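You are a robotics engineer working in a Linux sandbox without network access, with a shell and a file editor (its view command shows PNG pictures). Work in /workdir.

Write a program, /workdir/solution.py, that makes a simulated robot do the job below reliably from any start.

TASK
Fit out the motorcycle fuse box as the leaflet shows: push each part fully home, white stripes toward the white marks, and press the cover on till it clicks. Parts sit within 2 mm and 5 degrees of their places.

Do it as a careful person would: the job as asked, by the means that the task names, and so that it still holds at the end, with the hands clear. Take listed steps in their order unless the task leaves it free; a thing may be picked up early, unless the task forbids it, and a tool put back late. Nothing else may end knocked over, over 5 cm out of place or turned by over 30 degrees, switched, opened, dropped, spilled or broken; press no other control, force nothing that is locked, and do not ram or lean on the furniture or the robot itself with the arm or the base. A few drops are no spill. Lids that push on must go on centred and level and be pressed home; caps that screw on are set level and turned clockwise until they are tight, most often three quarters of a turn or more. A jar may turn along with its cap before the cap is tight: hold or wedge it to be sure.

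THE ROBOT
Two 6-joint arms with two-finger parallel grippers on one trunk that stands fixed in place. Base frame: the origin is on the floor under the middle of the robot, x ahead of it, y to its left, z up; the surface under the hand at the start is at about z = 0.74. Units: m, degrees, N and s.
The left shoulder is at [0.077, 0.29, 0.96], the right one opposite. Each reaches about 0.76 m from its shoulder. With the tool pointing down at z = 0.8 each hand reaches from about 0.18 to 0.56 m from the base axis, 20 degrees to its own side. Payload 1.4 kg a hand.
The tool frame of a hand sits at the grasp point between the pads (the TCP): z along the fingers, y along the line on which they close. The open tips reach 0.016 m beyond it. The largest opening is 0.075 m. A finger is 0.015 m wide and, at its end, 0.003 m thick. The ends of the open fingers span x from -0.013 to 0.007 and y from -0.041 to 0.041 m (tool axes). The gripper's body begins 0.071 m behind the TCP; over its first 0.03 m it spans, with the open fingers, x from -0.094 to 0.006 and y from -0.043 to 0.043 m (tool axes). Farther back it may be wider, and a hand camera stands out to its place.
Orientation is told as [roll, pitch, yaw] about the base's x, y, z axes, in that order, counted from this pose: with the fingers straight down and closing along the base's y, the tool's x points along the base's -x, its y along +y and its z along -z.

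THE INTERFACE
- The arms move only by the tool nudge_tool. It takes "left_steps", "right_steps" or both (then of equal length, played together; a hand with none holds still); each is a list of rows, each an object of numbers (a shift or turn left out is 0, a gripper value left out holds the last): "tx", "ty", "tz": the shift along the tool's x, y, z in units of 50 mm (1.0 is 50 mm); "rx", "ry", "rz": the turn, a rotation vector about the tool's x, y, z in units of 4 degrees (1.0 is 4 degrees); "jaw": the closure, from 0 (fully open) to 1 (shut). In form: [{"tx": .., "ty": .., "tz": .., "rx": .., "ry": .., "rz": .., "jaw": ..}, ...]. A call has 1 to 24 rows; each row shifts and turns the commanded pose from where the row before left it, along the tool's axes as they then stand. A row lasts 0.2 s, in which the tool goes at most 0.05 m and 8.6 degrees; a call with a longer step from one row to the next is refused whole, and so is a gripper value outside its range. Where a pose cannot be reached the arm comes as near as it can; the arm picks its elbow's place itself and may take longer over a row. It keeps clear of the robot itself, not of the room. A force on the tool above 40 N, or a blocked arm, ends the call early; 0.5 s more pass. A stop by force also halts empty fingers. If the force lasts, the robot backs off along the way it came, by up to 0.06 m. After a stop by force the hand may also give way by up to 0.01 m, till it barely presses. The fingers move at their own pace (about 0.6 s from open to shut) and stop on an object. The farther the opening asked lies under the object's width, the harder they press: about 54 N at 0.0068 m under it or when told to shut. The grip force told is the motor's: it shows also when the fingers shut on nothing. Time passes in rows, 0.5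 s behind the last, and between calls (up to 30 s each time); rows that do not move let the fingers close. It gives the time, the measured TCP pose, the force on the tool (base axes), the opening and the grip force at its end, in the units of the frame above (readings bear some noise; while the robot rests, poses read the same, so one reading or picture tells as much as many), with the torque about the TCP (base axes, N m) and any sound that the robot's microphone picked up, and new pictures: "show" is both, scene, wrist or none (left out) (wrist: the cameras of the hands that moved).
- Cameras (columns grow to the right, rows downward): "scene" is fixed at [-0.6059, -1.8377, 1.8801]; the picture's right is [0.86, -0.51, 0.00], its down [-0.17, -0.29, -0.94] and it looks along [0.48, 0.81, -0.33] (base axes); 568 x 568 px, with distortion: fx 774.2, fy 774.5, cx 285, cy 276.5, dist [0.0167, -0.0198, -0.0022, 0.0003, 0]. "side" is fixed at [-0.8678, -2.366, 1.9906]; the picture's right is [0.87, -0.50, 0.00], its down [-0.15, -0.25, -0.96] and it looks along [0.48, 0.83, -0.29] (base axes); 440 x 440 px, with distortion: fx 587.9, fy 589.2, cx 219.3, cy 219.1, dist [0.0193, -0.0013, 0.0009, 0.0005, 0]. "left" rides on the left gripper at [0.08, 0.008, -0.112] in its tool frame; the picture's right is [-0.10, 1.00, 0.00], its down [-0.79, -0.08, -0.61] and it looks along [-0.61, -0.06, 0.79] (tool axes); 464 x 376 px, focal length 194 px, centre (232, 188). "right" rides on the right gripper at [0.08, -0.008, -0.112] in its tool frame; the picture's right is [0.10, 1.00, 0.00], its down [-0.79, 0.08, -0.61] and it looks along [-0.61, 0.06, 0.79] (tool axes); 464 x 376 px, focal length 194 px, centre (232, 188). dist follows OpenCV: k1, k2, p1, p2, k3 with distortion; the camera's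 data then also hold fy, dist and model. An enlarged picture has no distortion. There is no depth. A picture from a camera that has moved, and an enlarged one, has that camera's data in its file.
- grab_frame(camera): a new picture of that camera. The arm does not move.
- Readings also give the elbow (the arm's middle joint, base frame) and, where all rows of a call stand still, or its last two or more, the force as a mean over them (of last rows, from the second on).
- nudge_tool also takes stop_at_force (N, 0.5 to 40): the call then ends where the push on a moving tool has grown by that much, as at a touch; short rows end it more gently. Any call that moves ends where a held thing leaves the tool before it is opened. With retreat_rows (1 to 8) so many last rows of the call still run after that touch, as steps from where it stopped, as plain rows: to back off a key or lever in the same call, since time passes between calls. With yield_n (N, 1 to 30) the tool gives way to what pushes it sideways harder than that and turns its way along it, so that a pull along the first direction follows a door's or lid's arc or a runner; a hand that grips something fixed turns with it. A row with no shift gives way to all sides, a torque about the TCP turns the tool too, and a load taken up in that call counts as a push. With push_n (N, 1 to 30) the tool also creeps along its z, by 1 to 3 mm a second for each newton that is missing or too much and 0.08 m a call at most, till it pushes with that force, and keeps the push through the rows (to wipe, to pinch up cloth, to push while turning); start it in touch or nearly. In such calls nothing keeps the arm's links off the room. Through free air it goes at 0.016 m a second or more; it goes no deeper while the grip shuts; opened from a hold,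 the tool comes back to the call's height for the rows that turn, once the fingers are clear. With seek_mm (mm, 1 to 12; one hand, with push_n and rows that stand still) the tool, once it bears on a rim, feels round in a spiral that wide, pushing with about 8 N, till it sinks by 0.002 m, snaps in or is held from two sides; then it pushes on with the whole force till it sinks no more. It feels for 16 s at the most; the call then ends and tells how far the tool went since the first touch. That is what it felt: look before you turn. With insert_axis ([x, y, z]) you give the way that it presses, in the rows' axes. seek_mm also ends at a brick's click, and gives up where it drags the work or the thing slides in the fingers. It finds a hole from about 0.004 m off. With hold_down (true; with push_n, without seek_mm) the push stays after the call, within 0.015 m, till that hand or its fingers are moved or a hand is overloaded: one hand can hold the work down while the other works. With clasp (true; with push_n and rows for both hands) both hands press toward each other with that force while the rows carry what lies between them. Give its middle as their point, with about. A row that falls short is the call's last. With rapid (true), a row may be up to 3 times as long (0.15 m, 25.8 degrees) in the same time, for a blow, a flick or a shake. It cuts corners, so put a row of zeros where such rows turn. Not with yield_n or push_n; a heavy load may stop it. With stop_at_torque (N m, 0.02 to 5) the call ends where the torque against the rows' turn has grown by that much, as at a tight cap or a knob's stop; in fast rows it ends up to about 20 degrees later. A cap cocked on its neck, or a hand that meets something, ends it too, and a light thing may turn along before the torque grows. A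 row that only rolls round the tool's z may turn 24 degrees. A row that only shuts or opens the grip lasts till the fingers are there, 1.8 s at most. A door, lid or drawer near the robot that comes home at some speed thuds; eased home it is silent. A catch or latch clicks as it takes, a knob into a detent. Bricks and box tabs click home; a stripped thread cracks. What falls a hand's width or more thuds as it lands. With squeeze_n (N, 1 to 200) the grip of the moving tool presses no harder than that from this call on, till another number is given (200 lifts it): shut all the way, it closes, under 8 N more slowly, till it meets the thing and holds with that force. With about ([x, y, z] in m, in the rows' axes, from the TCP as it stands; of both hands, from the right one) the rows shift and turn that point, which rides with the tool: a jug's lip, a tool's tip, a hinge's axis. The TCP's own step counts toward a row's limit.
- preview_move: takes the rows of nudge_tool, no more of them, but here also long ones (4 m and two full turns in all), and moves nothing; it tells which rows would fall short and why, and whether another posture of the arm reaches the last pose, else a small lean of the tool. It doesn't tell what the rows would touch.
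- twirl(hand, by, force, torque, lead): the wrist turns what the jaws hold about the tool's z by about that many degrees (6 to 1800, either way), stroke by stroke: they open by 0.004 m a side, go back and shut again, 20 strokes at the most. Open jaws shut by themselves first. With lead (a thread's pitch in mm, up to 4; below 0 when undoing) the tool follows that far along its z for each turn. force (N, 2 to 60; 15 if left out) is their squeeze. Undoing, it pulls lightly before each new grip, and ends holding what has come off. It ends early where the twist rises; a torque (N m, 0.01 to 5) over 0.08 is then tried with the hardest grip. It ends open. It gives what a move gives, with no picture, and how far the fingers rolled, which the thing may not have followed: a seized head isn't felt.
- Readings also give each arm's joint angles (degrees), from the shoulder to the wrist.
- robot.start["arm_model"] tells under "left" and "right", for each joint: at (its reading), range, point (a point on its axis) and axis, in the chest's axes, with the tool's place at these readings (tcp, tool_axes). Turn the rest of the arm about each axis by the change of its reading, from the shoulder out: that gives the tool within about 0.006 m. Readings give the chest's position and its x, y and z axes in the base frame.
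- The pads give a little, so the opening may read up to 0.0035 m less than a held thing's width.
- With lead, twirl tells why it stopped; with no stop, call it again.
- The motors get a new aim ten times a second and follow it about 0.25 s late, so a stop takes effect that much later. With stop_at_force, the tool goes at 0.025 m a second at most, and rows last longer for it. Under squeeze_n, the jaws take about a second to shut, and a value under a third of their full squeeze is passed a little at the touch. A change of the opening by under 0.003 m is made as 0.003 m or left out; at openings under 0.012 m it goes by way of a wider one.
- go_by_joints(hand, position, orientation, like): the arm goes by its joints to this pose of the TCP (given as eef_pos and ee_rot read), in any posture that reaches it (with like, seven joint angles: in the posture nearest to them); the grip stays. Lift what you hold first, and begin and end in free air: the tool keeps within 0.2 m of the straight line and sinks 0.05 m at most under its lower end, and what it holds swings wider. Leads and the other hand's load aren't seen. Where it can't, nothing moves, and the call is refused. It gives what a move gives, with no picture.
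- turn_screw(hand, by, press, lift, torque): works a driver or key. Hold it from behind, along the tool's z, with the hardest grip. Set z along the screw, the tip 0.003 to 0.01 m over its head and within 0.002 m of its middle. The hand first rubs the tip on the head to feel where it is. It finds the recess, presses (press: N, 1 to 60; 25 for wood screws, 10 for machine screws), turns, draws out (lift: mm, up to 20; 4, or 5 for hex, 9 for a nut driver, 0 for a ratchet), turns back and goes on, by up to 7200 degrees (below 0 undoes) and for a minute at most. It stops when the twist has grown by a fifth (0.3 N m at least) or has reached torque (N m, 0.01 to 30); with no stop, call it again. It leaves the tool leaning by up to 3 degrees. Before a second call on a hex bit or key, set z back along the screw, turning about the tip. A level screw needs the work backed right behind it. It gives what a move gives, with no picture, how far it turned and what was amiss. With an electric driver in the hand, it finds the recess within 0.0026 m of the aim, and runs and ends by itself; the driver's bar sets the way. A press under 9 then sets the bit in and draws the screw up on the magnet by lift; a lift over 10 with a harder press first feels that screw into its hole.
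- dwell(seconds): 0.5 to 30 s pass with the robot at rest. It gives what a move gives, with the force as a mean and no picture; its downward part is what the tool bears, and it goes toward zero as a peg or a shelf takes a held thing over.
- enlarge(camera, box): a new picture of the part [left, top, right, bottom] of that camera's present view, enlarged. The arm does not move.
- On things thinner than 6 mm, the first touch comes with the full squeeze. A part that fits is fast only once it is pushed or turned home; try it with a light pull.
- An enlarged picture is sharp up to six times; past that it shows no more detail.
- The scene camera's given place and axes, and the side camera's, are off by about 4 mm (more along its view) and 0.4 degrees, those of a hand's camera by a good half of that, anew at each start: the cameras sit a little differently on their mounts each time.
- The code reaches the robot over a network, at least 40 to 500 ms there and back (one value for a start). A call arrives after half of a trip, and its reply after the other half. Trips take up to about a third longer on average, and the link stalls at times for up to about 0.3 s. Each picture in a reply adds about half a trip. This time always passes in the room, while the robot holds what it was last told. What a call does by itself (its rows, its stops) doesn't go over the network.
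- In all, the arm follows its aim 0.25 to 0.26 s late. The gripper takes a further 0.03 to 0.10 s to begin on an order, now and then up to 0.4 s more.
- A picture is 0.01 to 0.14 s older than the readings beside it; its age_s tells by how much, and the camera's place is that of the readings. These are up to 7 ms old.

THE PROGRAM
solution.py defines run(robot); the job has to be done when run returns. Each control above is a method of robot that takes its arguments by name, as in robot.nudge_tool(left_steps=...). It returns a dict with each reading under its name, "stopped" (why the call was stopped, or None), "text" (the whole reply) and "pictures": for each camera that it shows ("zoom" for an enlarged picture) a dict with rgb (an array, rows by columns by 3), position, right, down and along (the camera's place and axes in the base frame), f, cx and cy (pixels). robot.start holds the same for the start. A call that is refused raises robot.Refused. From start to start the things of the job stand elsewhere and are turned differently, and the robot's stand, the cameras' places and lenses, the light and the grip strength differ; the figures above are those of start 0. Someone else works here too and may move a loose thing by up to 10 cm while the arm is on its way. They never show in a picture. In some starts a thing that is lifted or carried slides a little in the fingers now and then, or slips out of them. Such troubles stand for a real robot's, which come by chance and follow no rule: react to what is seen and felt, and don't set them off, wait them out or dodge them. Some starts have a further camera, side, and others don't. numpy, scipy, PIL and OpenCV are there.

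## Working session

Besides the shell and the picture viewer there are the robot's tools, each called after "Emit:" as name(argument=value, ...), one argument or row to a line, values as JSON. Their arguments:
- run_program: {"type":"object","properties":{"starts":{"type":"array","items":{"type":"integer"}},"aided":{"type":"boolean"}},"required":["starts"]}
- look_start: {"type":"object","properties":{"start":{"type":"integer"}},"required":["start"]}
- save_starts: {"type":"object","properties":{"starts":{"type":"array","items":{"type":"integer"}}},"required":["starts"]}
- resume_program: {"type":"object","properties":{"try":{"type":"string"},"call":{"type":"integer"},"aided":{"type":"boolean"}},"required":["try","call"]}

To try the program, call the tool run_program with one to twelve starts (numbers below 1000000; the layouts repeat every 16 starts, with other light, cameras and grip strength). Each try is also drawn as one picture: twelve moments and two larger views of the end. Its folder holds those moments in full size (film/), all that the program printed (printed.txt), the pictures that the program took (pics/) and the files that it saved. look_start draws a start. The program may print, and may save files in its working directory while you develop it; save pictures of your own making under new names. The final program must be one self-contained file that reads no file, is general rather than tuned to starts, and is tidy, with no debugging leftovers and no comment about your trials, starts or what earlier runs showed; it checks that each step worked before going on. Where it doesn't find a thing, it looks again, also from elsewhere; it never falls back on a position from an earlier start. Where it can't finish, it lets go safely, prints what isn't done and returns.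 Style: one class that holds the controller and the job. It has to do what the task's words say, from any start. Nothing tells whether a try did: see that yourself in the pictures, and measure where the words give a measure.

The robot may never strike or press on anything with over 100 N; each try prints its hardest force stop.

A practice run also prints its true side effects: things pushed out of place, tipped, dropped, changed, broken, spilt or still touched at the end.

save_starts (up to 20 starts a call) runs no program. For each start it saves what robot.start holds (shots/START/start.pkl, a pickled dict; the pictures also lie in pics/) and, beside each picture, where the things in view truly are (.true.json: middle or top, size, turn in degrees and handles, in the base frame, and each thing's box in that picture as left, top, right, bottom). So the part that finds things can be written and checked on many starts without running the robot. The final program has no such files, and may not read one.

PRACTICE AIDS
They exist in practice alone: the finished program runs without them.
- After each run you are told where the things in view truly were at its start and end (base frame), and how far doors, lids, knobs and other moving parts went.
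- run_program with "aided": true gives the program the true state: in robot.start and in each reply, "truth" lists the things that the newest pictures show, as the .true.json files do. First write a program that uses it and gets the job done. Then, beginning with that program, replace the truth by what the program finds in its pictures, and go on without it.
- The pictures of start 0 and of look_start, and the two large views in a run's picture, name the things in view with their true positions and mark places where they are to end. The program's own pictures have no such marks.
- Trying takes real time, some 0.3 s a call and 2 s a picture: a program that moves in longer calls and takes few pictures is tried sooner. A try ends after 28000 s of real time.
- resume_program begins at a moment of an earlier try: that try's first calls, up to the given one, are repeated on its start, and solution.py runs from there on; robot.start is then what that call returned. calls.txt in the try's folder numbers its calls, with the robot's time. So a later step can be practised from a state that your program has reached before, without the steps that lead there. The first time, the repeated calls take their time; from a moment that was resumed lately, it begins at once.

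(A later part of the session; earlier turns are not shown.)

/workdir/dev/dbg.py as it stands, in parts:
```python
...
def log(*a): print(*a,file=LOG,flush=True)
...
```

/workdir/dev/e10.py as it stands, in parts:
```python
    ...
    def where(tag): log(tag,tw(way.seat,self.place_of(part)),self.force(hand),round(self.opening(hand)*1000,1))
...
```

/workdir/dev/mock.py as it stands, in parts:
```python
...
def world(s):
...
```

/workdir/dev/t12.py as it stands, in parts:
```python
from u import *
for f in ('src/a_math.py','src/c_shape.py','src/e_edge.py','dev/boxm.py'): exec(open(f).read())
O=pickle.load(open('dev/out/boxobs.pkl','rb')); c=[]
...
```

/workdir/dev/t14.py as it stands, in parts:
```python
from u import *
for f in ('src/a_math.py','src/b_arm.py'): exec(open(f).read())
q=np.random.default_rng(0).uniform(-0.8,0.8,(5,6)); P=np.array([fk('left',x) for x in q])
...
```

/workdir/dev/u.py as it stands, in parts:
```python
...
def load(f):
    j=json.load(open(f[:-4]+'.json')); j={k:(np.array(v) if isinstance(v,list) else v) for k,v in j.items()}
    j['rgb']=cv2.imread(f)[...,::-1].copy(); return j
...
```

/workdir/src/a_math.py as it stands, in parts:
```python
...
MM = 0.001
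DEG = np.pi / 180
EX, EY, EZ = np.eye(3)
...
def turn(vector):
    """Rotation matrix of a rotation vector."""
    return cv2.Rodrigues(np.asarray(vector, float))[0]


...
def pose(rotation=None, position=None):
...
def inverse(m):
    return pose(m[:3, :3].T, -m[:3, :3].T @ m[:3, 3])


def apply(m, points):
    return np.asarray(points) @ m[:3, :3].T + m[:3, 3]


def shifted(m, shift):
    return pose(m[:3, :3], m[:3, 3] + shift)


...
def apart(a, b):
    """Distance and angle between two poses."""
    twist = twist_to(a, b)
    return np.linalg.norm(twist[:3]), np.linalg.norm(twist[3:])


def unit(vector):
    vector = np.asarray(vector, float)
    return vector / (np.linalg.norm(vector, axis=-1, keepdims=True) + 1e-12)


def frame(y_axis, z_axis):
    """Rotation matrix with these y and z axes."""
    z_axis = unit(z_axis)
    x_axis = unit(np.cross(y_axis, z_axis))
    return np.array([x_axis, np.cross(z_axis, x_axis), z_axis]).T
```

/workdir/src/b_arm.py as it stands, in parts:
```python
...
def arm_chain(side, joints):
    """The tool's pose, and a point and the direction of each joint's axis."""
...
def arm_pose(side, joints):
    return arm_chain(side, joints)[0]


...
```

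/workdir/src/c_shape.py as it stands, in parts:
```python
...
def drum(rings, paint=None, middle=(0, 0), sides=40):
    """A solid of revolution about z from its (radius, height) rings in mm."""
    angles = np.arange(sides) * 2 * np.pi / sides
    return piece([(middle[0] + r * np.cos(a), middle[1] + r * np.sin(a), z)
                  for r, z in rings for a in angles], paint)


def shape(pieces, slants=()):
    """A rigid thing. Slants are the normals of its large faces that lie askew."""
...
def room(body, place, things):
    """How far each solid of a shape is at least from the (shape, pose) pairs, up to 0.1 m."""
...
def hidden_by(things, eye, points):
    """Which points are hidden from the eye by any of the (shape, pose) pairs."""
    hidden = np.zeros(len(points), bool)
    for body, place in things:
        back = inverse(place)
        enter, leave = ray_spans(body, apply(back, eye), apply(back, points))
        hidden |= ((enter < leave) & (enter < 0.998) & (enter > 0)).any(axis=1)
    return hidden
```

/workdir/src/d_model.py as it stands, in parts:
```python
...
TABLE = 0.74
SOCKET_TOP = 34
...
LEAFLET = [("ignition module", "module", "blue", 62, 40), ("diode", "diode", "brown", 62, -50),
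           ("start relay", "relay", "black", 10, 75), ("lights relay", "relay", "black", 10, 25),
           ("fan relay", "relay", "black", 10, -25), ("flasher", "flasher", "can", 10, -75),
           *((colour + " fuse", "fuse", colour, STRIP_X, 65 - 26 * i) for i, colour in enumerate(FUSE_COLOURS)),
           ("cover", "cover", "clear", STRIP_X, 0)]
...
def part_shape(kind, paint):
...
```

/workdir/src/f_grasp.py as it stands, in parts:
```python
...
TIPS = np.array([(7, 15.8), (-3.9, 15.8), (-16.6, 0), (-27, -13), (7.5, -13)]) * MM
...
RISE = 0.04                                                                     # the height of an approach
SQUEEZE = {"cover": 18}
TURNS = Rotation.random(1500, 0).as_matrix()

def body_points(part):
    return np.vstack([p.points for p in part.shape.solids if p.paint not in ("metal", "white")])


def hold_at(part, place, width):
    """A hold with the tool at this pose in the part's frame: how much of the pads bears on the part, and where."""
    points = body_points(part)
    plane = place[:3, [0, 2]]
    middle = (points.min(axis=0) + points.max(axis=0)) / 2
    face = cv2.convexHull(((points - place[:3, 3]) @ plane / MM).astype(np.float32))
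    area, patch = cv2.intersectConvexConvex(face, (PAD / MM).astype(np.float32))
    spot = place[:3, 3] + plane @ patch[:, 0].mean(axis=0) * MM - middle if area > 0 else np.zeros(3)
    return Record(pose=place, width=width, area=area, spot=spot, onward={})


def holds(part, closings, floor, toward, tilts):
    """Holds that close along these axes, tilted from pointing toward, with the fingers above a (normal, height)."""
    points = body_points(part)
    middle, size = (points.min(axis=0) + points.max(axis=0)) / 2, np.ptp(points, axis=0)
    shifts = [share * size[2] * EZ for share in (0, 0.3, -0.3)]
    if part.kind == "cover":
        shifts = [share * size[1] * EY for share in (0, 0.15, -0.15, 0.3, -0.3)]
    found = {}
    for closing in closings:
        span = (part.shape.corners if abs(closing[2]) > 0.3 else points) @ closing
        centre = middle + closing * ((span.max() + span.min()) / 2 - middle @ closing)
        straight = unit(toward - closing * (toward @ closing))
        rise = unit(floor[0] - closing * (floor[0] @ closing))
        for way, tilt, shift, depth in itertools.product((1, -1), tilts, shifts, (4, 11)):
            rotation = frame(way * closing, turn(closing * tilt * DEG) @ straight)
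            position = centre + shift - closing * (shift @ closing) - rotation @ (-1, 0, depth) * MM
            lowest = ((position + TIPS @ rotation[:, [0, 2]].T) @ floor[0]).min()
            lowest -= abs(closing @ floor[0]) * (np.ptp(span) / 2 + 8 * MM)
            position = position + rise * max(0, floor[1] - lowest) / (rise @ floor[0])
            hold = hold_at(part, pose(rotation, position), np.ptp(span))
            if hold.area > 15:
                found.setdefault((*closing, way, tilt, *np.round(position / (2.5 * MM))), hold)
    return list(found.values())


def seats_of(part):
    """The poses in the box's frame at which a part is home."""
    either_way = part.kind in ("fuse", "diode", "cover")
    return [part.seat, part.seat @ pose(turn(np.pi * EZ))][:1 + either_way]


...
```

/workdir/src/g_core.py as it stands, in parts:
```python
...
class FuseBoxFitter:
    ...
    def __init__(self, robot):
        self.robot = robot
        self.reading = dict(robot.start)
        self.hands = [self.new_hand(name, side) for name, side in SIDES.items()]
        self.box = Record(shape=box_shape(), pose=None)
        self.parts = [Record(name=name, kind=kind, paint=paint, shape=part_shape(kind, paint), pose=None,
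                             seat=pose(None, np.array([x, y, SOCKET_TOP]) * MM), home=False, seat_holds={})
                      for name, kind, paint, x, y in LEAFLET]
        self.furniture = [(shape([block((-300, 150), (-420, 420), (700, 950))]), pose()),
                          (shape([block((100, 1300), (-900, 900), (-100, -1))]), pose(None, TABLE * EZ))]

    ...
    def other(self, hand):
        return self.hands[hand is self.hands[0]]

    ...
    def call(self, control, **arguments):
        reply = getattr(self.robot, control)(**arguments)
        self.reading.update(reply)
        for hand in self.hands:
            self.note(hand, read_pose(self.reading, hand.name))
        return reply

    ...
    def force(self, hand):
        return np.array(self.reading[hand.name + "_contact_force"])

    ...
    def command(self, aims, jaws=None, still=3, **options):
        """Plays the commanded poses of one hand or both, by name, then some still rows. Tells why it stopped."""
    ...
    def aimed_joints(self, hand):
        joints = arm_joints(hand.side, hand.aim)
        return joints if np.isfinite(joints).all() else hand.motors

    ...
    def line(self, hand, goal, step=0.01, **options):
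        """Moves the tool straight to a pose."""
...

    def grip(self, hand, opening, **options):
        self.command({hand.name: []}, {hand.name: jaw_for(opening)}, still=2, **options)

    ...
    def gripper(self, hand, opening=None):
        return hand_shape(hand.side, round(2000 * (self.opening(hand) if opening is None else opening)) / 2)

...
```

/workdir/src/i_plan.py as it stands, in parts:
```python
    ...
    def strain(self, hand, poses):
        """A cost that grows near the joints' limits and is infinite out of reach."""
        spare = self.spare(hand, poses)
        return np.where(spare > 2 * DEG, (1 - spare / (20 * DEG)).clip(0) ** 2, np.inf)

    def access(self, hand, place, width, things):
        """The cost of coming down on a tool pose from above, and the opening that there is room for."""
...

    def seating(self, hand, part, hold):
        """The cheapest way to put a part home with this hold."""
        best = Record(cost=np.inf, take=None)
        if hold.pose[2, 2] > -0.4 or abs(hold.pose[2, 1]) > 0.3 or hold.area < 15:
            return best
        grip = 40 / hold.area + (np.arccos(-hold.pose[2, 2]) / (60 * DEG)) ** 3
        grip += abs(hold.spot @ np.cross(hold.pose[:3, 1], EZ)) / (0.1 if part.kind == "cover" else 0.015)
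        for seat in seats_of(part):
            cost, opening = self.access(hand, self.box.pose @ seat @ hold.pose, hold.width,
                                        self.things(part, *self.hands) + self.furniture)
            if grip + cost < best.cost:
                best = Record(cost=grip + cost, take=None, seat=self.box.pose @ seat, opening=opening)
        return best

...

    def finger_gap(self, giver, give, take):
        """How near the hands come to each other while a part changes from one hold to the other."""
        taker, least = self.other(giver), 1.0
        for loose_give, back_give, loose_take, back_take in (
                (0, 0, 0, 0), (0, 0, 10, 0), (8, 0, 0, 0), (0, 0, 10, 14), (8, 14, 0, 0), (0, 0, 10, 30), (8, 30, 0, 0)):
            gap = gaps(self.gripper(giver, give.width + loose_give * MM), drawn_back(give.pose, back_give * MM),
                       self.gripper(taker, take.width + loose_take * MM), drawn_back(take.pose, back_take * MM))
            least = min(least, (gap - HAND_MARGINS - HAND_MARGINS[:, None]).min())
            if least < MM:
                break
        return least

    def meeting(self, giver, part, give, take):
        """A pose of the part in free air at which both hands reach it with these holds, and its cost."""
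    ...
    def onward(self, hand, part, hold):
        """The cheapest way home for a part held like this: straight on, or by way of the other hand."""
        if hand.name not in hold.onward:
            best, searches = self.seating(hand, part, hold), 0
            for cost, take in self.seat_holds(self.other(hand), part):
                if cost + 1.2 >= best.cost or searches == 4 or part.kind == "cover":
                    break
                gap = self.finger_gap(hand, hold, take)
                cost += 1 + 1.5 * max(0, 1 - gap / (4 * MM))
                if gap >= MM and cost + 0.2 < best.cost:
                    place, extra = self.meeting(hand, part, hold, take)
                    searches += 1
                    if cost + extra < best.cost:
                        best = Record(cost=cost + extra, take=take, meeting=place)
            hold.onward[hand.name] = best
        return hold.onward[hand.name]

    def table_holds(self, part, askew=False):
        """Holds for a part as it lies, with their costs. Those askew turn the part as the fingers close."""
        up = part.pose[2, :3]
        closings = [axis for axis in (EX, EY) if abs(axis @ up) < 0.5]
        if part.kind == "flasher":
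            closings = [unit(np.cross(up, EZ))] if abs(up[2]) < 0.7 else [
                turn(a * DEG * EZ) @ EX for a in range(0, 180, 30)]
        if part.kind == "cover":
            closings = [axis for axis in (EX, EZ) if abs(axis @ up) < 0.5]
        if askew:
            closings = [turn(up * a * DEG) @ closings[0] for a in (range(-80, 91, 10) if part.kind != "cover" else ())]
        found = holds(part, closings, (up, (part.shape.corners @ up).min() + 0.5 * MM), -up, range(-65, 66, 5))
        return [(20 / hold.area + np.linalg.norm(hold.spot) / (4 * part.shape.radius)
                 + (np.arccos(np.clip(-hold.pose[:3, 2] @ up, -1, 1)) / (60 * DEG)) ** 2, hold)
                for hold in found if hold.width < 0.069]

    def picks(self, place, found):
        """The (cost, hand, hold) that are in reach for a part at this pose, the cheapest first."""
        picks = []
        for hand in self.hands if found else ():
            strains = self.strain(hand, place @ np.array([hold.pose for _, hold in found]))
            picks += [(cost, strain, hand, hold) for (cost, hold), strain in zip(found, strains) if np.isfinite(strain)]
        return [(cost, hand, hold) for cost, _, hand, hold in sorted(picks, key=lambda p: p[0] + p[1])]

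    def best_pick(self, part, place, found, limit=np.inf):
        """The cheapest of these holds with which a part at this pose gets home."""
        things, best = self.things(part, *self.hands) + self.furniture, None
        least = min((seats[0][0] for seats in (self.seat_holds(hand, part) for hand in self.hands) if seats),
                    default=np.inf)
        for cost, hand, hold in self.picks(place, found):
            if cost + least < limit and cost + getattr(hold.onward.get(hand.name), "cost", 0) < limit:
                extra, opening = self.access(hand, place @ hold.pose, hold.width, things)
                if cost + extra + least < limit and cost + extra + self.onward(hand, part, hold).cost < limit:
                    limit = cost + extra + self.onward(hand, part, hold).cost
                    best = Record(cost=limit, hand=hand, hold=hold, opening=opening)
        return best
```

```bash
cd /workdir && cut -c1-200 runs/016_start6/trace.txt
```

```text
0 None [-2.16 -0.69  0.29] [0.05 0.02 0.  ] motor [-1.1 -0.4  1.3 -0.2  0.3  0.1] true [-1.3 -0.   1.  -0.2  0.4  0.2] 0.92
2 None [-1.54 -0.61  2.68] [-0.02  0.04  0.01] motor [-0.9 -0.3  0.4 -0.2  0.2  0.1] true [-0.8  0.1  0.4 -0.1  0.3  0.1] 0.92
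4 None [-0.57  0.55  9.14] [-0.03  0.07 -0.03] motor [-1.1 -0.5 -0.1 -0.2  0.2  0. ] true [-0.8  0.1  0.4 -0.1  0.2  0.2] 0.92
6 None [-2.06 -0.29 11.74] [ 0.    0.05 -0.04] motor [-1.1 -0.5 -0.4 -0.2  0.2  0.1] true [-0.8  0.1  0.4 -0.1  0.2  0.2] 0.92
9 None [-5.13 -1.59 13.52] [ 0.03  0.08 -0.04] motor [-1.2 -0.5 -1.2 -0.2  0.3  0.1] true [-0.8  0.2  0.4 -0.1  0.2  0.2] 0.92
12 None [-6.32 -1.72 18.72] [-0.01  0.02 -0.03] motor [-1.3 -0.8 -1.7 -0.3  0.3  0. ] true [-0.8  0.1  0.4 -0.1  0.2  0.2] 0.92
15 None [-6.81 -1.77 23.78] [ 0.03  0.07 -0.01] motor [-1.7 -0.9 -2.9 -0.3  0.4  0. ] true [-0.9  0.2  0.4 -0.2  0.1  0.2] 0.92
18 None [-9.67 -2.68 28.51] [ 0.    0.08 -0.09] motor [-1.1 -1.3 -3.3 -0.5  0.4  0. ] true [-0.9  0.2  0.4 -0.4  0.2  0.2] 0.92
21 None [-8.4  -2.12 29.97] [ 0.    0.07 -0.07] motor [-2.4 -2.  -6.  -0.7  0.6 -0. ] true [-0.9  0.2  0.4 -0.4  0.   0.2] 0.93
24 None [-9.66 -2.06 32.08] [ 0.03  0.08 -0.06] motor [-2.7 -2.3 -8.  -0.7  0.7 -0. ] true [-1.   0.2  0.4 -0.4 -0.1  0.2] 0.92
16 None [-9.24 -2.27 24.31] [ 0.02  0.03 -0.05] motor [-1.7 -1.9 -3.7 -0.6  0.3 -0. ] true [-0.9  0.2  0.3 -0.4 -0.1  0.2] 0.92
8 None [-6.44 -1.45 12.52] [ 0.03 -0.02 -0.01] motor [-0.9 -1.6 -1.9 -0.6  0.2 -0. ] true [-0.9  0.3  0.4 -0.4  0.   0.2] 0.93
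0 None [-1.49  0.2   2.75] [-0.03 -0.01 -0.01] motor [-0.4 -1.3  0.1 -0.5 -0.   0. ] true [-0.9  0.3  0.4 -0.4  0.1  0.2] 0.92
0 None [-2.71 -0.36  4.88] [0.02 0.04 0.05] motor [-1.2  0.   1.7 -0.2  0.2 -0.1] true [-2.6  1.4  0.7 -0.1  0.6  0.2] 0.85
2 None [-4.75 -0.46  8.94] [0.   0.04 0.  ] motor [-1.3 -0.7  0.8 -0.3  0.2 -0.2] true [-2.6  1.4  0.7 -0.3  0.4  0.1] 0.85
4 None [-6.11 -1.65  9.11] [0.02 0.08 0.03] motor [-1.3 -1.   0.5 -0.4  0.1 -0.3] true [-2.6  1.5  0.7 -0.3  0.3  0.1] 0.85
6 None [-7.17 -1.45 10.5 ] [-0.02  0.05  0.05] motor [-1.3 -1.1  0.3 -0.5  0.1 -0.4] true [-2.6  1.5  0.7 -0.5  0.3 -0.1] 0.85
9 None [-10.54  -1.7   15.15] [0.01 0.09 0.02] motor [-1.1 -1.5 -0.4 -0.7  0.  -0.5] true [-2.7  1.5  0.7 -0.7  0.1 -0.2] 0.84
12 None [-13.94  -2.83  19.73] [0.01 0.04 0.02] motor [-1.5 -1.3 -1.4 -1.  -0.1 -0.7] true [-2.7  1.7  0.7 -1.  -0.1 -0.3] 0.84
15 None [-17.5   -3.1   23.64] [0.05 0.07 0.03] motor [-1.6 -1.3 -2.3 -1.3 -0.1 -0.7] true [-2.7  1.8  0.6 -1.3 -0.2 -0.3] 0.86
18 None [-20.57  -3.42  28.11] [0.01 0.09 0.  ] motor [-1.6 -1.6 -3.2 -1.5 -0.1 -0.8] true [-2.8  1.9  0.6 -1.5 -0.3 -0.3] 0.85
21 None [-21.67  -2.81  31.02] [-0.02  0.06 -0.03] motor [-2.1 -1.8 -4.6 -1.6 -0.  -0.8] true [-2.8  1.9  0.6 -1.6 -0.3 -0.4] 0.85
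24 None [-23.17  -3.37  30.83] [ 0.02  0.02 -0.01] motor [-2.9 -2.2 -8.1 -1.7  0.3 -0.8] true [-2.7  1.9  0.6 -1.6 -0.3 -0.3] 0.85
16 None [-21.15  -2.68  27.16] [ 0.06  0.01 -0.02] motor [-1.8 -1.8 -3.8 -1.6 -0.1 -0.8] true [-2.8  1.9  0.6 -1.6 -0.3 -0.3] 0.85
8 None [-12.53  -1.37  16.56] [-0.01  0.01 -0.05] motor [-1.6 -1.5 -1.6 -1.6 -0.2 -0.7] true [-2.7  1.9  0.7 -1.6 -0.2 -0.3] 0.85
0 None [-6.54 -0.75  6.7 ] [0.01 0.   0.02] motor [-1.5  0.2  0.5 -1.1 -0.2 -0.4] true [-2.6  1.7  0.7 -1.2  0.1 -0.1] 0.85
0 None [ 1.65 -0.76  0.3 ] [ 0.04 -0.02 -0.04] motor [-0.8  0.4 -0.2 -0.  -0.  -0.1] true [-1.1  0.2 -0.3  0.2 -0.   0.1] 0.89
2 None [-0.81  0.41  0.9 ] [0.02 0.   0.01] motor [-0.8  0.4 -0.6 -0.   0.  -0.1] true [-1.   0.2 -0.3  0.1 -0.   0.1] 0.9
4 None [-1.67  1.09  1.11] [ 0.05 -0.06  0.  ] motor [ 0.1 -0.1 -1.3 -0.2 -0.2 -0.1] true [ 0.2 -0.5 -0.4 -0.1 -0.3  0. ] 0.9
6 None [-0.59  1.15  3.71] [ 0.06 -0.01 -0.01] motor [-0.8 -1.1 -1.5 -0.5  0.  -0.2] true [ 0.3 -0.4 -0.4 -0.4 -0.1  0. ] 0.9
9 None [-0.82  1.61  5.55] [ 0.03  0.   -0.01] motor [-1.5 -2.  -2.1 -0.9  0.2 -0.4] true [ 0.4 -0.3 -0.4 -0.9  0.1 -0.1] 0.89
12 None [-0.46  3.25  9.48] [ 0.07  0.03 -0.03] motor [-2.3 -2.9 -2.6 -1.3  0.4 -0.6] true [ 0.5 -0.2 -0.5 -1.3  0.2 -0. ] 0.89
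15 None [-3.71  6.19 12.56] [ 0.05  0.04 -0.05] motor [-2.4 -2.8 -3.6 -1.6  0.7 -0.5] true [ 0.5 -0.  -0.6 -1.7  0.5  0. ] 0.89
18 None [-2.48  7.02 15.24] [ 0.09  0.1  -0.05] motor [-2.6 -2.8 -4.2 -1.8  0.9 -0.5] true [ 0.6  0.  -0.6 -2.   0.7  0. ] 0.89
21 None [-2.08  7.71 17.61] [ 0.06  0.07 -0.05] motor [-2.6 -2.7 -4.8 -2.   1.1 -0.4] true [ 0.6  0.1 -0.7 -2.3  0.9  0.1] 0.89
24 None [-2.23  9.76 20.98] [ 0.13  0.09 -0.04] motor [-2.8 -2.9 -5.4 -2.4  1.3 -0.4] true [ 0.7  0.2 -0.7 -2.7  1.1  0.2] 0.89
16 None [-1.63  8.01 15.23] [-0.02  0.02 -0.02] motor [-2.5 -3.1 -3.9 -2.5  1.2 -0.4] true [ 0.7  0.2 -0.7 -2.7  1.1  0.2] 0.9
8 None [-0.91  5.18  8.82] [ 0.02  0.03 -0.06] motor [-1.6 -2.2 -2.2 -2.1  1.  -0.2] true [ 0.6  0.1 -0.7 -2.2  0.9  0.3] 0.89
0 None [-0.05  1.74  2.05] [0.01 0.01 0.04] motor [-0.4 -1.6 -0.4 -1.3  0.5  0.1] true [ 0.5 -0.2 -0.4 -1.1  0.5  0.4] 0.89
0 None [-4.5  -1.73  2.18] [ 0.   -0.04  0.01] motor [-3.7 -0.4  0.7 -0.1  0.9 -0.3] true [-2.9 -0.3  1.4 -0.3  0.8 -0.4] 0.87
2 None [-3.78 -1.71  4.67] [-0.05  0.    0.01] motor [-3.8 -0.4  0.4 -0.1  1.  -0.4] true [-2.9 -0.2  1.4 -0.3  0.8 -0.5] 0.86
4 None [-1.36 -2.29  7.04] [-0.02  0.03  0.03] motor [-4.1 -0.1 -0.3 -0.   1.1 -0.4] true [-2.8 -0.3  1.3 -0.1  0.9 -0.6] 0.87
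6 None [ 0.11 -2.54 10.56] [-0.05 -0.04  0.06] motor [-4.8  0.9 -0.2  0.3  1.3 -0.4] true [-2.8 -0.5  1.3  0.3  1.  -0.6] 0.86
9 None [ 0.1  -4.14 13.65] [-0.06  0.06  0.05] motor [-5.4  1.7 -1.   0.7  1.4 -0.4] true [-2.8 -0.6  1.2  0.7  1.1 -0.8] 0.87
12 None [ 0.38 -5.39 17.48] [-0.08  0.    0.04] motor [-5.4  2.  -1.5  0.9  1.6 -0.5] true [-2.7 -0.7  1.2  1.   1.3 -1. ] 0.87
15 None [-2.53 -7.08 18.43] [-0.02 -0.04  0.08] motor [-5.5  1.9 -2.   1.2  1.8 -0.7] true [-2.7 -0.8  1.2  1.3  1.5 -1.2] 0.86
18 None [-3.35 -8.08 22.11] [-0.06 -0.05  0.06] motor [-5.7  1.9 -2.6  1.2  2.  -0.8] true [-2.6 -0.8  1.2  1.4  1.6 -1.3] 0.87
21 None [-1.19 -8.86 25.54] [-0.05  0.    0.08] motor [-6.   2.2 -3.1  1.5  2.1 -0.8] true [-2.6 -0.9  1.1  1.7  1.7 -1.4] 0.87
24 None [ -1.71 -10.17  28.15] [-0.08 -0.01  0.07] motor [-6.2  2.  -4.4  1.6  2.3 -1. ] true [-2.6 -0.9  1.1  2.   1.8 -1.5] 0.88
16 None [-0.74 -7.58 20.53] [-0.03  0.02  0.05] motor [-5.5  1.8 -2.1  1.7  2.2 -1.1] true [-2.5 -0.9  1.1  2.   2.  -1.6] 0.87
8 None [-1.24 -5.57 13.41] [-0.04 -0.04  0.01] motor [-4.3  1.  -0.5  1.3  2.  -1.1] true [-2.5 -0.7  1.2  1.4  1.8 -1.5] 0.87
0 None [-0.26 -3.23  6.46] [ 0.    0.01 -0.04] motor [-3.6  0.3  1.   0.6  1.6 -1.2] true [-2.7 -0.5  1.3  0.4  1.5 -1.4] 0.87
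red fuse left c[1. 0. 0.] z[ 0. -1.  0.] a42 p[ 0 14  5] 0.033100000000000004
  d001 track s0.94 n153 [-2.5  0.8  0.1 -1.   0.5 -0.4]
  d002 track s0.93 n154 [-0.3  0.7 -0.4 -0.3  0.3  0.1]
  call {'stop_at_force': 5} row 7 (left hand): the force on the tool changed by as much as w [] [ 0.2 -1.1  4.1] 32.9
  closing at [-0.6 -0.3 -0.4 -0.2  0.2 -0.4] [ 0.2 -1.1  4.1]
  call {'squeeze_n': 200} None [] [0.3 1.  0.7] 18.2
  d003
opening 0.0182
  d004 check_grasp s0.90 n111 [-1.2  0.3  0.4 -1.1 -0.2 -1.6]
green fuse left c[-1.  0.  0.] z[ 0. -1.  0.] a42 p[ 0 14  7] 0.033100000000000004
  d005 track s0.90 n144 [-2.2  1.1 -0.1  1.3  0.9  0.1]
  d006 track s0.90 n144 [ 0.1 -0.9 -0.2  0.2  0.1 -0.2]
  call {'stop_at_force': 5} row 7 (left hand): the force on the tool changed by as much as w [] [-1.4  0.1  1.5] 33.3
  closing at [-0.2  0.1  0.1  0.2  0.1 -0.3] [-1.4  0.1  1.5]
  call {'squeeze_n': 200} None [] [0.3 0.7 1.7] 18.2
  d007
opening 0.0182
  d008 check_grasp s0.91 n100 [-0.2 -0.8  0.7 -0.8  0.2  1.1]
blue fuse left c[1. 0. 0.] z[ 0. -1.  0.] a42 p[ 0 14  5] 0.033100000000000004
  d009 track s0.93 n154 [-1.3  1.5  0.6 -1.1  0.3 -0.3]
  d010 track s0.91 n152 [-0.3 -1.1 -0.1 -0.6 -0.1 -0. ]
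  call {'stop_at_force': 5} row 7 (left hand): the force on the tool changed by as much as w [] [-2.2  2.2  0.5] 33.3
  closing at [ 1.8  1.   1.4  0.2 -0.3  0.1] [-2.2  2.2  0.5]
  call {'squeeze_n': 200} None [] [ 1.2 -2.4  3.3] 18.2
  d011
opening 0.0182
  d012 check_grasp s0.96 n109 [-1.3  0.7  0.1 -1.2 -0.2 -0.4]
yellow fuse left c[1. 0. 0.] z[ 0. -1.  0.] a42 p[ 0 14  5] 0.033100000000000004
  d013 track s0.95 n156 [-2.7  1.5  0.5  0.1 -0.7 -0.4]
  d014 track s0.94 n154 [ 0.7  0.8  0.  -0.  -0.7  0.2]
  call {'stop_at_force': 5} row 5 (left hand): the force on the tool changed by as much as w [] [-2.8  0.4  0.7] 33.3
  closing at [-0.8  0.3 -1.6  0.5 -0.  -0. ] [-2.8  0.4  0.7]
  call {'squeeze_n': 200} None [] [-3.9  0.9  0.2] 17.5
  d015
opening 0.0175
  d016 check_grasp s0.95 n109 [ 0.5 -0.5  1.5 -0.  -0.9 -0.1]
```

```bash
cd /workdir && cat > dev/t21.py <<'EOF'
from mock import *
D=pickle.load(open('runs/016_start6/log.pkl','rb'))
for g in range(4):
    S=D[13*g:13*g+10]; T_=[];A=[];B=[]
    for d in S:
        tool,pts,ax=arm_chain(d['side'],d['motors']); tau=np.cross(ax,tool[:3,3]-pts)@d['F']+ax@d['T']; T_.append(-tau); A.append((d['aim']-d['motors'])/DEG); B.append((d['motors']-d['true'])/DEG)
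    T_,A,B=map(np.array,(T_,A,B)); print('tau',T_[7].round(1),'q',(S[0]['motors']/DEG).round())
    for nm,Y in (('servo',A),('flex',B)):
        print(' ',nm,np.array([np.polyfit(T_[2:8,j],Y[2:8,j],1)[0] for j in range(6)]).round(2),'tot',(Y[7]-Y[1]).round(2),(Y[9]-Y[7]).round(2))
EOF
OMP_NUM_THREADS=1 python3 dev/t21.py
```

```text
tau [-0.4 11.2  3.9 -1.2  0.   0. ] q [22. 46. -5. 29. -7. 19.]
  servo [0.19 0.14 0.27 1.45 2.34 0.2 ] tot [-0.11  1.26  0.86 -2.53  0.29  0.  ] [ 0.05  0.36 -0.25 -0.36  0.04  0.07]
  flex [ 0.12  0.06 -0.03 -0.01  0.54 -0.11] tot [-0.03  0.55 -0.14  0.04  0.07  0.03] [-0.08  0.57 -0.   -0.03  0.03 -0.04]
tau [-1.7 11.7  2.5 -1.   0.3  0.1] q [ 20.  54. -11.   7. -12.  14.]
  servo [0.27 0.15 0.08 1.84 5.32 1.97] tot [-0.47  1.43  0.14 -1.65  1.46  0.18] [ 0.02  0.25  0.08 -0.8   0.05  0.06]
  flex [ 0.08  0.06 -0.11 -0.03  0.85  0.99] tot [-0.08  0.52 -0.16 -0.    0.25  0.08] [-0.04  0.5  -0.04  0.02  0.02 -0.01]
tau [-2.3  6.9  2.7 -0.5  0.5  0.2] q [-27.  61. -30.  35. -27.   2.]
  servo [0.17 0.12 0.17 0.92 3.89 1.95] tot [-0.38  0.87  0.59 -1.25  2.07  0.31] [-0.18  0.4   0.13 -0.52  0.67  0.25]
  flex [ 0.12  0.05 -0.06  0.02  0.44  0.08] tot [-0.33  0.36 -0.04  0.02  0.23  0.02] [-0.08  0.15 -0.1   0.06  0.16  0.02]
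tau [ 2.8  9.6  3.7 -1.2 -0.6 -0.3] q [ 19.  61. -32.  53.  35. -49.]
  servo [0.17 0.15 0.11 1.15 4.22 2.78] tot [ 0.42  1.03  0.61 -1.8  -1.54 -0.67] [ 0.13  0.39  0.1  -0.61 -0.47 -0.16]
  flex [ 0.08  0.04 -0.    0.07  0.63  0.18] tot [ 0.2   0.31 -0.02 -0.02 -0.18 -0.05] [ 0.08  0.21 -0.07  0.06 -0.13 -0.03]
```

```bash
cd /workdir && python3 - <<'EOF'
p='src/c_shape.py'; s=open(p).read()
s=s.replace('''    hidden = np.zeros(len(points), bool)
''','''    hidden, near = np.zeros(len(points), bool), 0.03 / np.linalg.norm(points - eye, axis=1)[:, None]
''').replace("(enter < 0.998) & (enter > 0))","(enter < 0.998) & (enter > near))")
open(p,'w').write(s)
p='src/b_arm.py'; s=open(p).read()
s=s.replace("PLAY =","GIVE = np.array([0.28, 0.2, 0.2, 1.5, 4.5, 3.0]) * DEG              # how far a link yields to 1 N m\nPLAY =",1)
open(p,'w').write(s)
p='src/f_grasp.py'; s=open(p).read()
a=s.index("    shifts = [share * size[2]"); b=s.index("def seats_of")
s=s[:a]+'''    found = {}
    for closing in closings:
        span = (part.shape.corners if abs(closing[2]) > 0.3 else points) @ closing
        centre = middle + closing * ((span.max() + span.min()) / 2 - middle @ closing)
        straight = unit(toward - closing * (toward @ closing))
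        rise = unit(floor[0] - closing * (floor[0] @ closing))
        aside = np.cross(closing, straight)
        for way, tilt in itertools.product((1, -1), tilts):
            rotation = frame(way * closing, turn(closing * tilt * DEG) @ straight)
            lowest = (TIPS @ rotation[:, [0, 2]].T @ floor[0]).min()
            lowest -= abs(closing @ floor[0]) * (np.ptp(span) / 2 + 8 * MM)
            for across, back in itertools.product((0, 0.2, -0.2, 0.4, -0.4), (0, 0.2, 0.4)):
                position = centre + across * abs(aside) @ size * aside - back * abs(straight) @ size * straight
                position = position - rotation @ (-1, 0, max(4, 14 - 500 * abs(straight) @ size)) * MM
                position = position + rise * max(0, floor[1] - lowest - position @ floor[0]) / (rise @ floor[0])
                key = (*closing, way, tilt, *np.round(position / (1.5 * MM)))
                if key not in found:
                    found[key] = hold_at(part, pose(rotation, position), np.ptp(span))
    return [hold for hold in found.values() if hold.area > 15]


'''+s[b:]
s=s.replace('''def body_points(part):
    return np.vstack([p.points for p in part.shape.solids if p.paint not in ("metal", "white")])


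''','').replace("points = body_points(part)","points = part.body")
s=s.replace("    middle = (points.min(axis=0) + points.max(axis=0)) / 2\n    face","    face").replace("* MM - middle if area","* MM - part.middle if area")
s=s.replace("    middle, size = (points.min(axis=0) + points.max(axis=0)) / 2, np.ptp(points, axis=0)\n","    middle, size = part.middle, np.ptp(points, axis=0)\n")
s=s.replace("spot=spot, onward={})","spot=spot, seating={}, onward={})")
s=s.replace('''def hold_at(''','''def new_part(name, kind, paint, x, y):
    body = part_shape(kind, paint)
    points = np.vstack([p.points for p in body.solids if p.paint not in ("metal", "white")])
    return Record(name=name, kind=kind, paint=paint, shape=body, body=points, pose=None, home=False, seat_holds={},
                  middle=(points.min(axis=0) + points.max(axis=0)) / 2, length=-body.corners[:, 2].min(),
                  seat=pose(None, np.array([x, y, SOCKET_TOP]) * MM))


def hold_at(''',1)
s+='''

def finger_marks(opening):
    """Points along the edges of the fingers, in the tool's frame."""
    rim = np.vstack([np.linspace(a, b, 7) for a, b in zip(TIPS, np.roll(TIPS, -1, axis=0))])
    return np.array([(x, way * (opening / 2 + out), z) for x, z in rim for way in (1, -1) for out in (0, 3 * MM)])


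def resting(part, up, yaw=0.0):
    """The pose of a part that lies with this axis up, with its middle over the origin of a level surface."""
    rotation = turn(yaw * EZ) @ frame(EX if abs(up[0]) < 0.7 else EY, up).T
    return pose(rotation, -(rotation @ part.shape.middle) * (1, 1, 0) - (part.shape.corners @ up).min() * EZ)
'''
open(p,'w').write(s)
p='src/g_core.py'; s=open(p).read()
a=s.index("        self.parts = [Record("); b=s.index("        self.furniture")
s=s[:a]+"        self.parts = [new_part(*line) for line in LEAFLET]\n"+s[b:]
s=s.replace('''        self.reading.update(reply)
''','''        self.reading.update(reply)
        self.heard += [line for line in reply["text"].splitlines() if line.startswith("heard")]
''').replace("        self.reading = dict(robot.start)\n","        self.reading = dict(robot.start)\n        self.heard = []\n")
s=s.replace('''    def grip(self''','''    def bear(self, hand, force):
        """Makes a tool that stands on something push straight down with about this force."""
        tool, points, axes = arm_chain(hand.side, hand.links + hand.zeros)
        miss = (self.force(hand) - force * EZ) * (0.6, 0.6, 1)
        change = GIVE * (np.cross(axes, tool[:3, 3] - points) @ miss)
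        joints = self.aimed_joints(hand)
        count = 3 + int(np.abs(change).max() / (3 * DEG))
        return self.command({hand.name: [arm_pose(hand.side, joints + change * (k + 1) / count) for k in range(count)]})

    def grip(self''')
s=s.replace('''        return np.array(self.reading[hand.name + "_contact_force"])''','''        return np.array(self.reading.get(hand.name + "_mean force", self.reading[hand.name + "_contact_force"]))''')
s=s.replace("        self.reading.update(reply)\n","        self.reading = reply\n")
open(p,'w').write(s)

p='src/i_plan.py'; s=open(p).read()
a=s.index("    def seating("); b=s.index("    def finger_gap(")
s=s[:a]+'''    def seat_cost(self, part, hold):
        """How ill a hold suits pushing a part in."""
        if hold.pose[2, 2] > -0.45 or abs(hold.pose[2, 1]) > 0.3 or hold.area < 15:
            return np.inf
        off_centre = abs(hold.spot @ np.cross(hold.pose[:3, 1], EZ)) / (0.1 if part.kind == "cover" else 0.012)
        return 40 / hold.area + (np.arccos(max(-1, min(1, -hold.pose[2, 2]))) / (50 * DEG)) ** 3 + off_centre

    def seating(self, hand, part, hold):
        """The cheapest way to put a part home with this hold."""
        if hand.name not in hold.seating:
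            best, grip = Record(cost=np.inf, take=None), self.seat_cost(part, hold)
            for seat in seats_of(part) if np.isfinite(grip) else ():
                cost, opening = self.access(hand, self.box.pose @ seat @ hold.pose, hold.width,
                                            self.things(part, *self.hands) + self.furniture)
                if grip + cost < best.cost:
                    best = Record(cost=grip + cost, take=None, seat=self.box.pose @ seat, opening=opening)
            hold.seating[hand.name] = best
        return hold.seating[hand.name]

    def seat_holds(self, hand, part):
        """The holds with which a hand reaches a part's seat, with their least costs, the cheapest first."""
        if not part.seat_holds:
            angles = {"flasher": range(0, 180, 20), "cover": (0,)}.get(part.kind, (0, 90))
            found = holds(part, [turn(a * DEG * EZ) @ EX for a in angles], (EZ, 1.5 * MM), -EZ, range(-56, 57, 7))
            poses, grips = np.array([hold.pose for hold in found]), [self.seat_cost(part, hold) for hold in found]
            for own in self.hands:
                costs = grips + np.min([self.strain(own, self.box.pose @ seat @ poses) for seat in seats_of(part)], axis=0)
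                order = [k for k in np.argsort(costs)[:500] if np.isfinite(costs[k])]
                marks = [apply(found[k].pose, finger_marks(found[k].width + 5 * MM)) for k in order]
                part.seat_holds[own.name] = Record(costs=costs[order], holds=[found[k] for k in order],
                                                   marks=np.array(marks, np.float32).reshape(len(order), -1, 3))
        return part.seat_holds[hand.name]

'''+s[b:]
a=s.index("            best, searches = self.seating"); b=s.index("    def table_holds(")
s=s[:a]+'''            taker, best, searches = self.other(hand), self.seating(hand, part, hold), 0
            takes, fingers = self.seat_holds(taker, part), self.gripper(hand, hold.width)
            count = np.searchsorted(takes.costs, best.cost - HANDING - 0.2) if part.kind != "cover" else 0
            ends = fingers.first_planes
            planes = (fingers.planes[:ends[4]] @ inverse(hold.pose)).astype(np.float32)
            near = np.maximum.reduceat(takes.marks[:count] @ planes[:, :3].T + planes[:, 3], ends[:4], axis=2)
            near = near.min(axis=(1, 2), initial=1.0)
            bounds = takes.costs[:count] + handing_cost(near)
            for k in np.argsort(bounds):
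                if bounds[k] + 0.3 >= best.cost or searches == 3:
                    break
                take = takes.holds[k]
                cost = self.seating(taker, part, take).cost
                if cost + HANDING + 0.3 < best.cost:
                    cost += handing_cost(self.finger_gap(hand, hold, take))
                if cost + 0.3 < best.cost:
                    place, extra = self.meeting(hand, part, hold, take)
                    searches += 1
                    if cost + extra < best.cost:
                        best = Record(cost=cost + extra, take=take, meeting=place)
            hold.onward[hand.name] = best
        return hold.onward[hand.name]

'''+s[b:]
s=s.replace("                if cost + HANDING + 0.3 < best.cost:\n                    cost += handing_cost(self.finger_gap(hand, hold, take))\n","                if cost + HANDING + 0.3 >= best.cost:\n                    continue\n                cost += handing_cost(self.finger_gap(hand, hold, take))\n")
s=s.replace("range(-65, 66, 5))","range(-63, 64, 7))")
s=s.replace('''        least = min((seats[0][0] for seats in (self.seat_holds(hand, part) for hand in self.hands) if seats),
                    default=np.inf)
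''','''        least = min(self.seat_holds(hand, part).costs.min(initial=np.inf) for hand in self.hands)
''')
s+='''
    def free_places(self, part, up):
        """Poses in which a part can be laid on the free table in front of the robot, and what each costs."""
        things = self.things(part, *self.hands) + self.furniture[2:]
        reach = round(part.shape.radius / MM)
        yard = shape([drum([(reach, 0), (reach, 30)], sides=8)])
        spots = [(room(yard, pose(None, (x, y, TABLE)), things).min(), x, y)
                 for x in np.arange(0.3, 0.5, 0.03) for y in np.arange(-0.33, 0.34, 0.03)]
        spots = [(max(0, 1 - gap / 0.05) + 1.5 * abs(y) + 3 * abs(x - 0.37), x, y) for gap, x, y in spots if gap > 0.008]
        spots = sorted(spots)[:40]
        turned = [resting(part, up, yaw) for yaw in np.arange(24) * 15 * DEG]
        return (np.array([shifted(place, (x, y, TABLE)) for _, x, y in spots for place in turned]),
                np.repeat([cost for cost, _, _ in spots], len(turned)))

    def first_picks(self, part, found):
        """Some unlike ways to get hold of a part as it lies, whatever comes next."""
        things, firsts = self.things(part, *self.hands) + self.furniture, []
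        for cost, hand, hold in self.picks(part.pose, found):
            if all(hand is not f.hand or apart(f.hold.pose, hold.pose)[1] > 25 * DEG for f in firsts):
                extra, opening = self.access(hand, part.pose @ hold.pose, hold.width, things)
                if np.isfinite(extra):
                    firsts.append(Record(cost=cost + extra, hand=hand, hold=hold, opening=opening))
            if len(firsts) == 8:
                break
        return firsts

    def best_move(self, part, firsts, found):
        """Of these picks the one, and the place to lay the part, from which it gets home most cheaply."""
        places, costs = self.free_places(part, stable_up(part, part.pose))
        things = self.things(part, *self.hands) + self.furniture
        values, limit = np.full(len(places), UNPLANNED), np.inf
        for cost, hold in sorted(found, key=lambda f: f[0])[:150]:
            for hand in self.hands:
                strains = self.strain(hand, places @ hold.pose)
                if cost + strains.min() + 0.5 < limit:
                    total = cost + self.onward(hand, part, hold).cost
                    values, limit = np.minimum(values, total + strains), min(limit, total + strains.min() + 0.5)
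        totals = np.array([first.cost + self.strain(first.hand, places @ first.hold.pose) for first in firsts])
        totals = totals + 0.5 * costs + values
        best, tried = None, 0
        for i, k in zip(*np.unravel_index(np.argsort(totals, axis=None)[:400], totals.shape)):
            if not np.isfinite(totals[i, k]) or tried == 12 or (best and totals[i, k] + 0.1 > best.cost):
                break
            first = firsts[i]
            extra, opening = self.access(first.hand, places[k] @ first.hold.pose, first.hold.width, things)
            if np.isfinite(extra):
                then, tried = self.best_pick(part, places[k], found, values[k] + 1.5), tried + 1
                cost = first.cost + extra + 0.5 * costs[k] + (then.cost if then else UNPLANNED)
                if not best or cost < best.cost:
                    best = Record(cost=cost, pick=first, place=places[k], opening=opening)
        return best
'''
open(p,'w').write(s)
p='src/f_grasp.py'; s=open(p).read()
s=s.replace("SQUEEZE =","HANDING, UNPLANNED = 0.8, 12.0                                                  # costs of steps in a plan\nSQUEEZE =")
s+='''

def stable_up(part, place):
    """The axis of a part that will point up once it lies flat."""
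    up = place[2, :3]
    if part.kind == "flasher" and abs(up[2]) < 0.7:
        return unit(up * (1, 1, 0))
    return np.eye(3)[np.abs(up).argmax()] * np.sign(up[np.abs(up).argmax()])


def handing_cost(gap):
    """The cost of a change of hands with this gap between them."""
    return np.where(gap >= MM, HANDING + 2 * np.clip(1 - gap / (4.5 * MM), 0, 1), np.inf)
'''
open(p,'w').write(s)
EOF
cat > dev/t19.py <<'EOF'
from mock import *
def desc(h): return 'c%s z%s a%d p%s'%(np.round(h.pose[:3,1],1)+0,np.round(h.pose[:3,2],1)+0,h.area,(h.pose[:3,3]*1000).round().astype(int))
np.set_printoptions(precision=1,formatter={'float':lambda x:'%g'%x})
def route(c,p,b):
    if not b: return None
    o=c.onward(b.hand,p,b.hold)
    return '%.1f %s %s'%(b.cost,b.hand.name[0],desc(b.hold))+(' DIRECT' if o.take is None else ' -> %s gap%.1f'%(desc(o.take),1000*c.finger_gap(b.hand,b.hold,o.take)))
for s in map(int,sys.argv[1:]):
    c=world(s); print(s,c.box.pose[:2,3])
    for p in c.parts[:-1]:
        if p.pose is None: continue
        t0=time.time(); sh=[c.seat_holds(h,p) for h in c.hands]; t1=time.time(); F=c.table_holds(p)
        b=c.best_pick(p,p.pose,F); t2=time.time(); out=route(c,p,b)
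        if not b:
            f=c.first_picks(p,F); m=f and c.best_move(p,f,F)
            out=m and 'MOVE %.1f %s %s: '%(m.cost,m.pick.hand.name[0],(m.place[:2,3]*100).round())+str(route(c,p,c.best_pick(p,m.place,F)))
        print('%-6s'%p.name[:6],'%.0f %.0f %.0fs'%(t1-t0,t2-t1,time.time()-t2),out)
        p.pose=c.box.pose@p.seat; p.home=True
EOF
OMP_NUM_THREADS=1 python3 dev/t19.py 0 2
```

```text
0 [0.552 -0.12]
igniti 0 3 0s 3.8 r c[0 1 0] z[-1 0 -0.1] a214 p[13  0 14] -> c[0 1 0] z[0.8 0 -0.6] a219 p[-9  0 39] gap4.5Traceback (most recent call last):
  File "/workdir/dev/t19.py", line 12, in <module>
    t0=time.time(); sh=[c.seat_holds(h,p) for h in c.hands]; t1=time.time(); F=c.table_holds(p)
                        ~~~~~~~~~~~~^^^^^
  File "<string>", line 1057, in seat_holds
ValueError: cannot reshape array of size 0 into shape (0,newaxis,3)
```

```bash
cd /workdir && sed -i 's/.reshape(len(order), -1, 3))/.reshape(-1, *finger_marks(0).shape))/' src/i_plan.py && OMP_NUM_THREADS=1 python3 dev/t19.py 0 2
```

```text
0 [0.552 -0.12]
igniti 0 3 0s 3.8 r c[0 1 0] z[-1 0 -0.1] a214 p[13  0 14] -> c[0 1 0] z[0.8 0 -0.6] a219 p[-9  0 39] gap4.5Traceback (most recent call last):
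  File "/workdir/dev/t19.py", line 15, in <module>
    f=c.first_picks(p,F); m=f and c.best_move(p,f,F)
                                  ~~~~~~~~~~~^^^^^^^
  File "<string>", line 1189, in best_move
ValueError: matmul: Input operand 1 has a mismatch in its core dimension 0, with gufunc signature (n?,k),(k,m?)->(n?,m?) (size 4 is different from 0)
```

```bash
cd /workdir && sed -i '/(600,739)/d' dev/mock.py && OMP_NUM_THREADS=1 python3 dev/t19.py 0 2
```

```text
0 [0.552 -0.12]
igniti 0 3 0s 3.8 r c[0 1 0] z[-1 0 -0.1] a214 p[13  0 14] -> c[0 1 0] z[0.8 0 -0.6] a219 p[-9  0 39] gap4.5
diode  0 0 0s MOVE 12.3 l [36 15]: None
start  0 11 0s 1.6 l c[1 0 0] z[0 1 0.1] a370 p[ 0 -4  8] -> c[0 1 0] z[0.5 0 -0.9] a212 p[-3  0 26] gap4.9
lights 0 2 0s 2.7 r c[1 0 0] z[0 1 0] a263 p[ 0 -4  4] -> c[0 1 0] z[0.8 0 -0.7] a222 p[-4  0 25] gap6.2
fan re 0 0 0s 1.7 r c[1 0 0] z[0 0.7 -0.8] a376 p[ 0 -2 22] DIRECT
flashe 0 7 0s 1.6 l c[-0.9 0.4 0] z[0.4 0.9 0.1] a107 p[ -8 -18   2] -> c[-0.8 0.6 0] z[0.2 0.3 -0.9] a229 p[-2 -2 34] gap5.0
red fu 0 0 2s MOVE 4.7 l [36 0]: 3.4 l c[-1 0 0] z[0 -1 0] a35 p[ 0 14  2] -> c[0 1 0] z[0.2 0 -1] a120 p[-3  0 19] gap1.2
green  0 1 0s 3.4 l c[-1 0 0] z[0 -1 0] a35 p[ 0 14  2] -> c[0 1 0] z[0.2 0 -1] a120 p[-3  0 19] gap1.2
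blue f 0 0 2s MOVE 4.6 l [36 -0]: 3.4 l c[-1 0 0] z[0 -1 0.1] a29 p[ 0 14  1] -> c[0 -1 0] z[-0.2 0 -1] a120 p[ 3  0 19] gap1.4
orange 0 0 2s MOVE 3.9 r [36 -0]: 3.4 l c[-1 0 0] z[0 -1 0] a35 p[ 0 14  2] -> c[0 -1 0] z[-0.1 0 -1] a121 p[ 2  0 19] gap1.2
yellow 0 0 1s MOVE 5.1 l [36 0]: 3.4 l c[-1 0 0] z[0 -1 0] a35 p[ 0 14  2] -> c[0 1 0] z[0.1 0 -1] a121 p[-2  0 19] gap1.2
purple 0 0 0s []
2 [0.602 -0.07]
igniti 0 0 0s []
diode  0 0 1s MOVE 2.5 l [36 -0]: 2.3 r c[0 -1 0] z[-0.8 0 -0.6] a170 p[ 9  0 12] DIRECT
start  0 1 0s 2.2 r c[1 0 0] z[0 1 0] a263 p[ 0 -4  4] -> c[0 1 0] z[0.7 0 -0.7] a217 p[-3  0 26] gap6.1
lights 0 1 0s 3.2 r c[-1 0 0] z[0 0.8 0.6] a289 p[ 0 -3 -1] -> c[0 1 0] z[0.8 0 -0.7] a222 p[-4  0 25] gap5.5
fan re 0 1 0s 5.7 r c[-1 0 0] z[0 0.7 0.7] a280 p[ 0 -3 -1] -> c[0 1 0] z[0.8 0 -0.6] a155 p[-15   0  25] gap2.5
flashe 0 7 0s 2.1 l c[-0.9 0.4 0] z[0.4 0.8 0.5] a118 p[ -8 -17   1] -> c[-0.8 0.6 0] z[0.4 0.4 -0.8] a230 p[-2 -2 33] gap5.3
red fu 0 0 0s 3.8 l c[-1 0 0] z[0 -1 0.1] a29 p[ 0 14  1] -> c[0 -1 0] z[-0.6 0 -0.8] a101 p[ 5  0 18] gap1.7
green  0 0 2s MOVE 4.3 l [36 6]: 3.7 r c[1 0 0] z[0 -0.8 -0.6] a31 p[ 0 13 12] DIRECT
blue f 0 0 1s MOVE 12.5 l [36 0]: 4.3 r c[-1 0 0] z[0 -1 0.1] a29 p[ 0 14  1] -> c[0 -1 0] z[-0.7 0 -0.7] a101 p[ 6  0 18] gap1.4
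orange 0 0 1s MOVE 13.3 l [36 0]: None
yellow 0 0 0s []
purple 0 0 1s MOVE 3.9 r [36 -0]: 3.4 l c[-1 0 0] z[0 -1 0] a35 p[ 0 14  2] -> c[0 -1 0] z[-0.4 0 -0.9] a110 p[ 4  0 19] gap1.3
```

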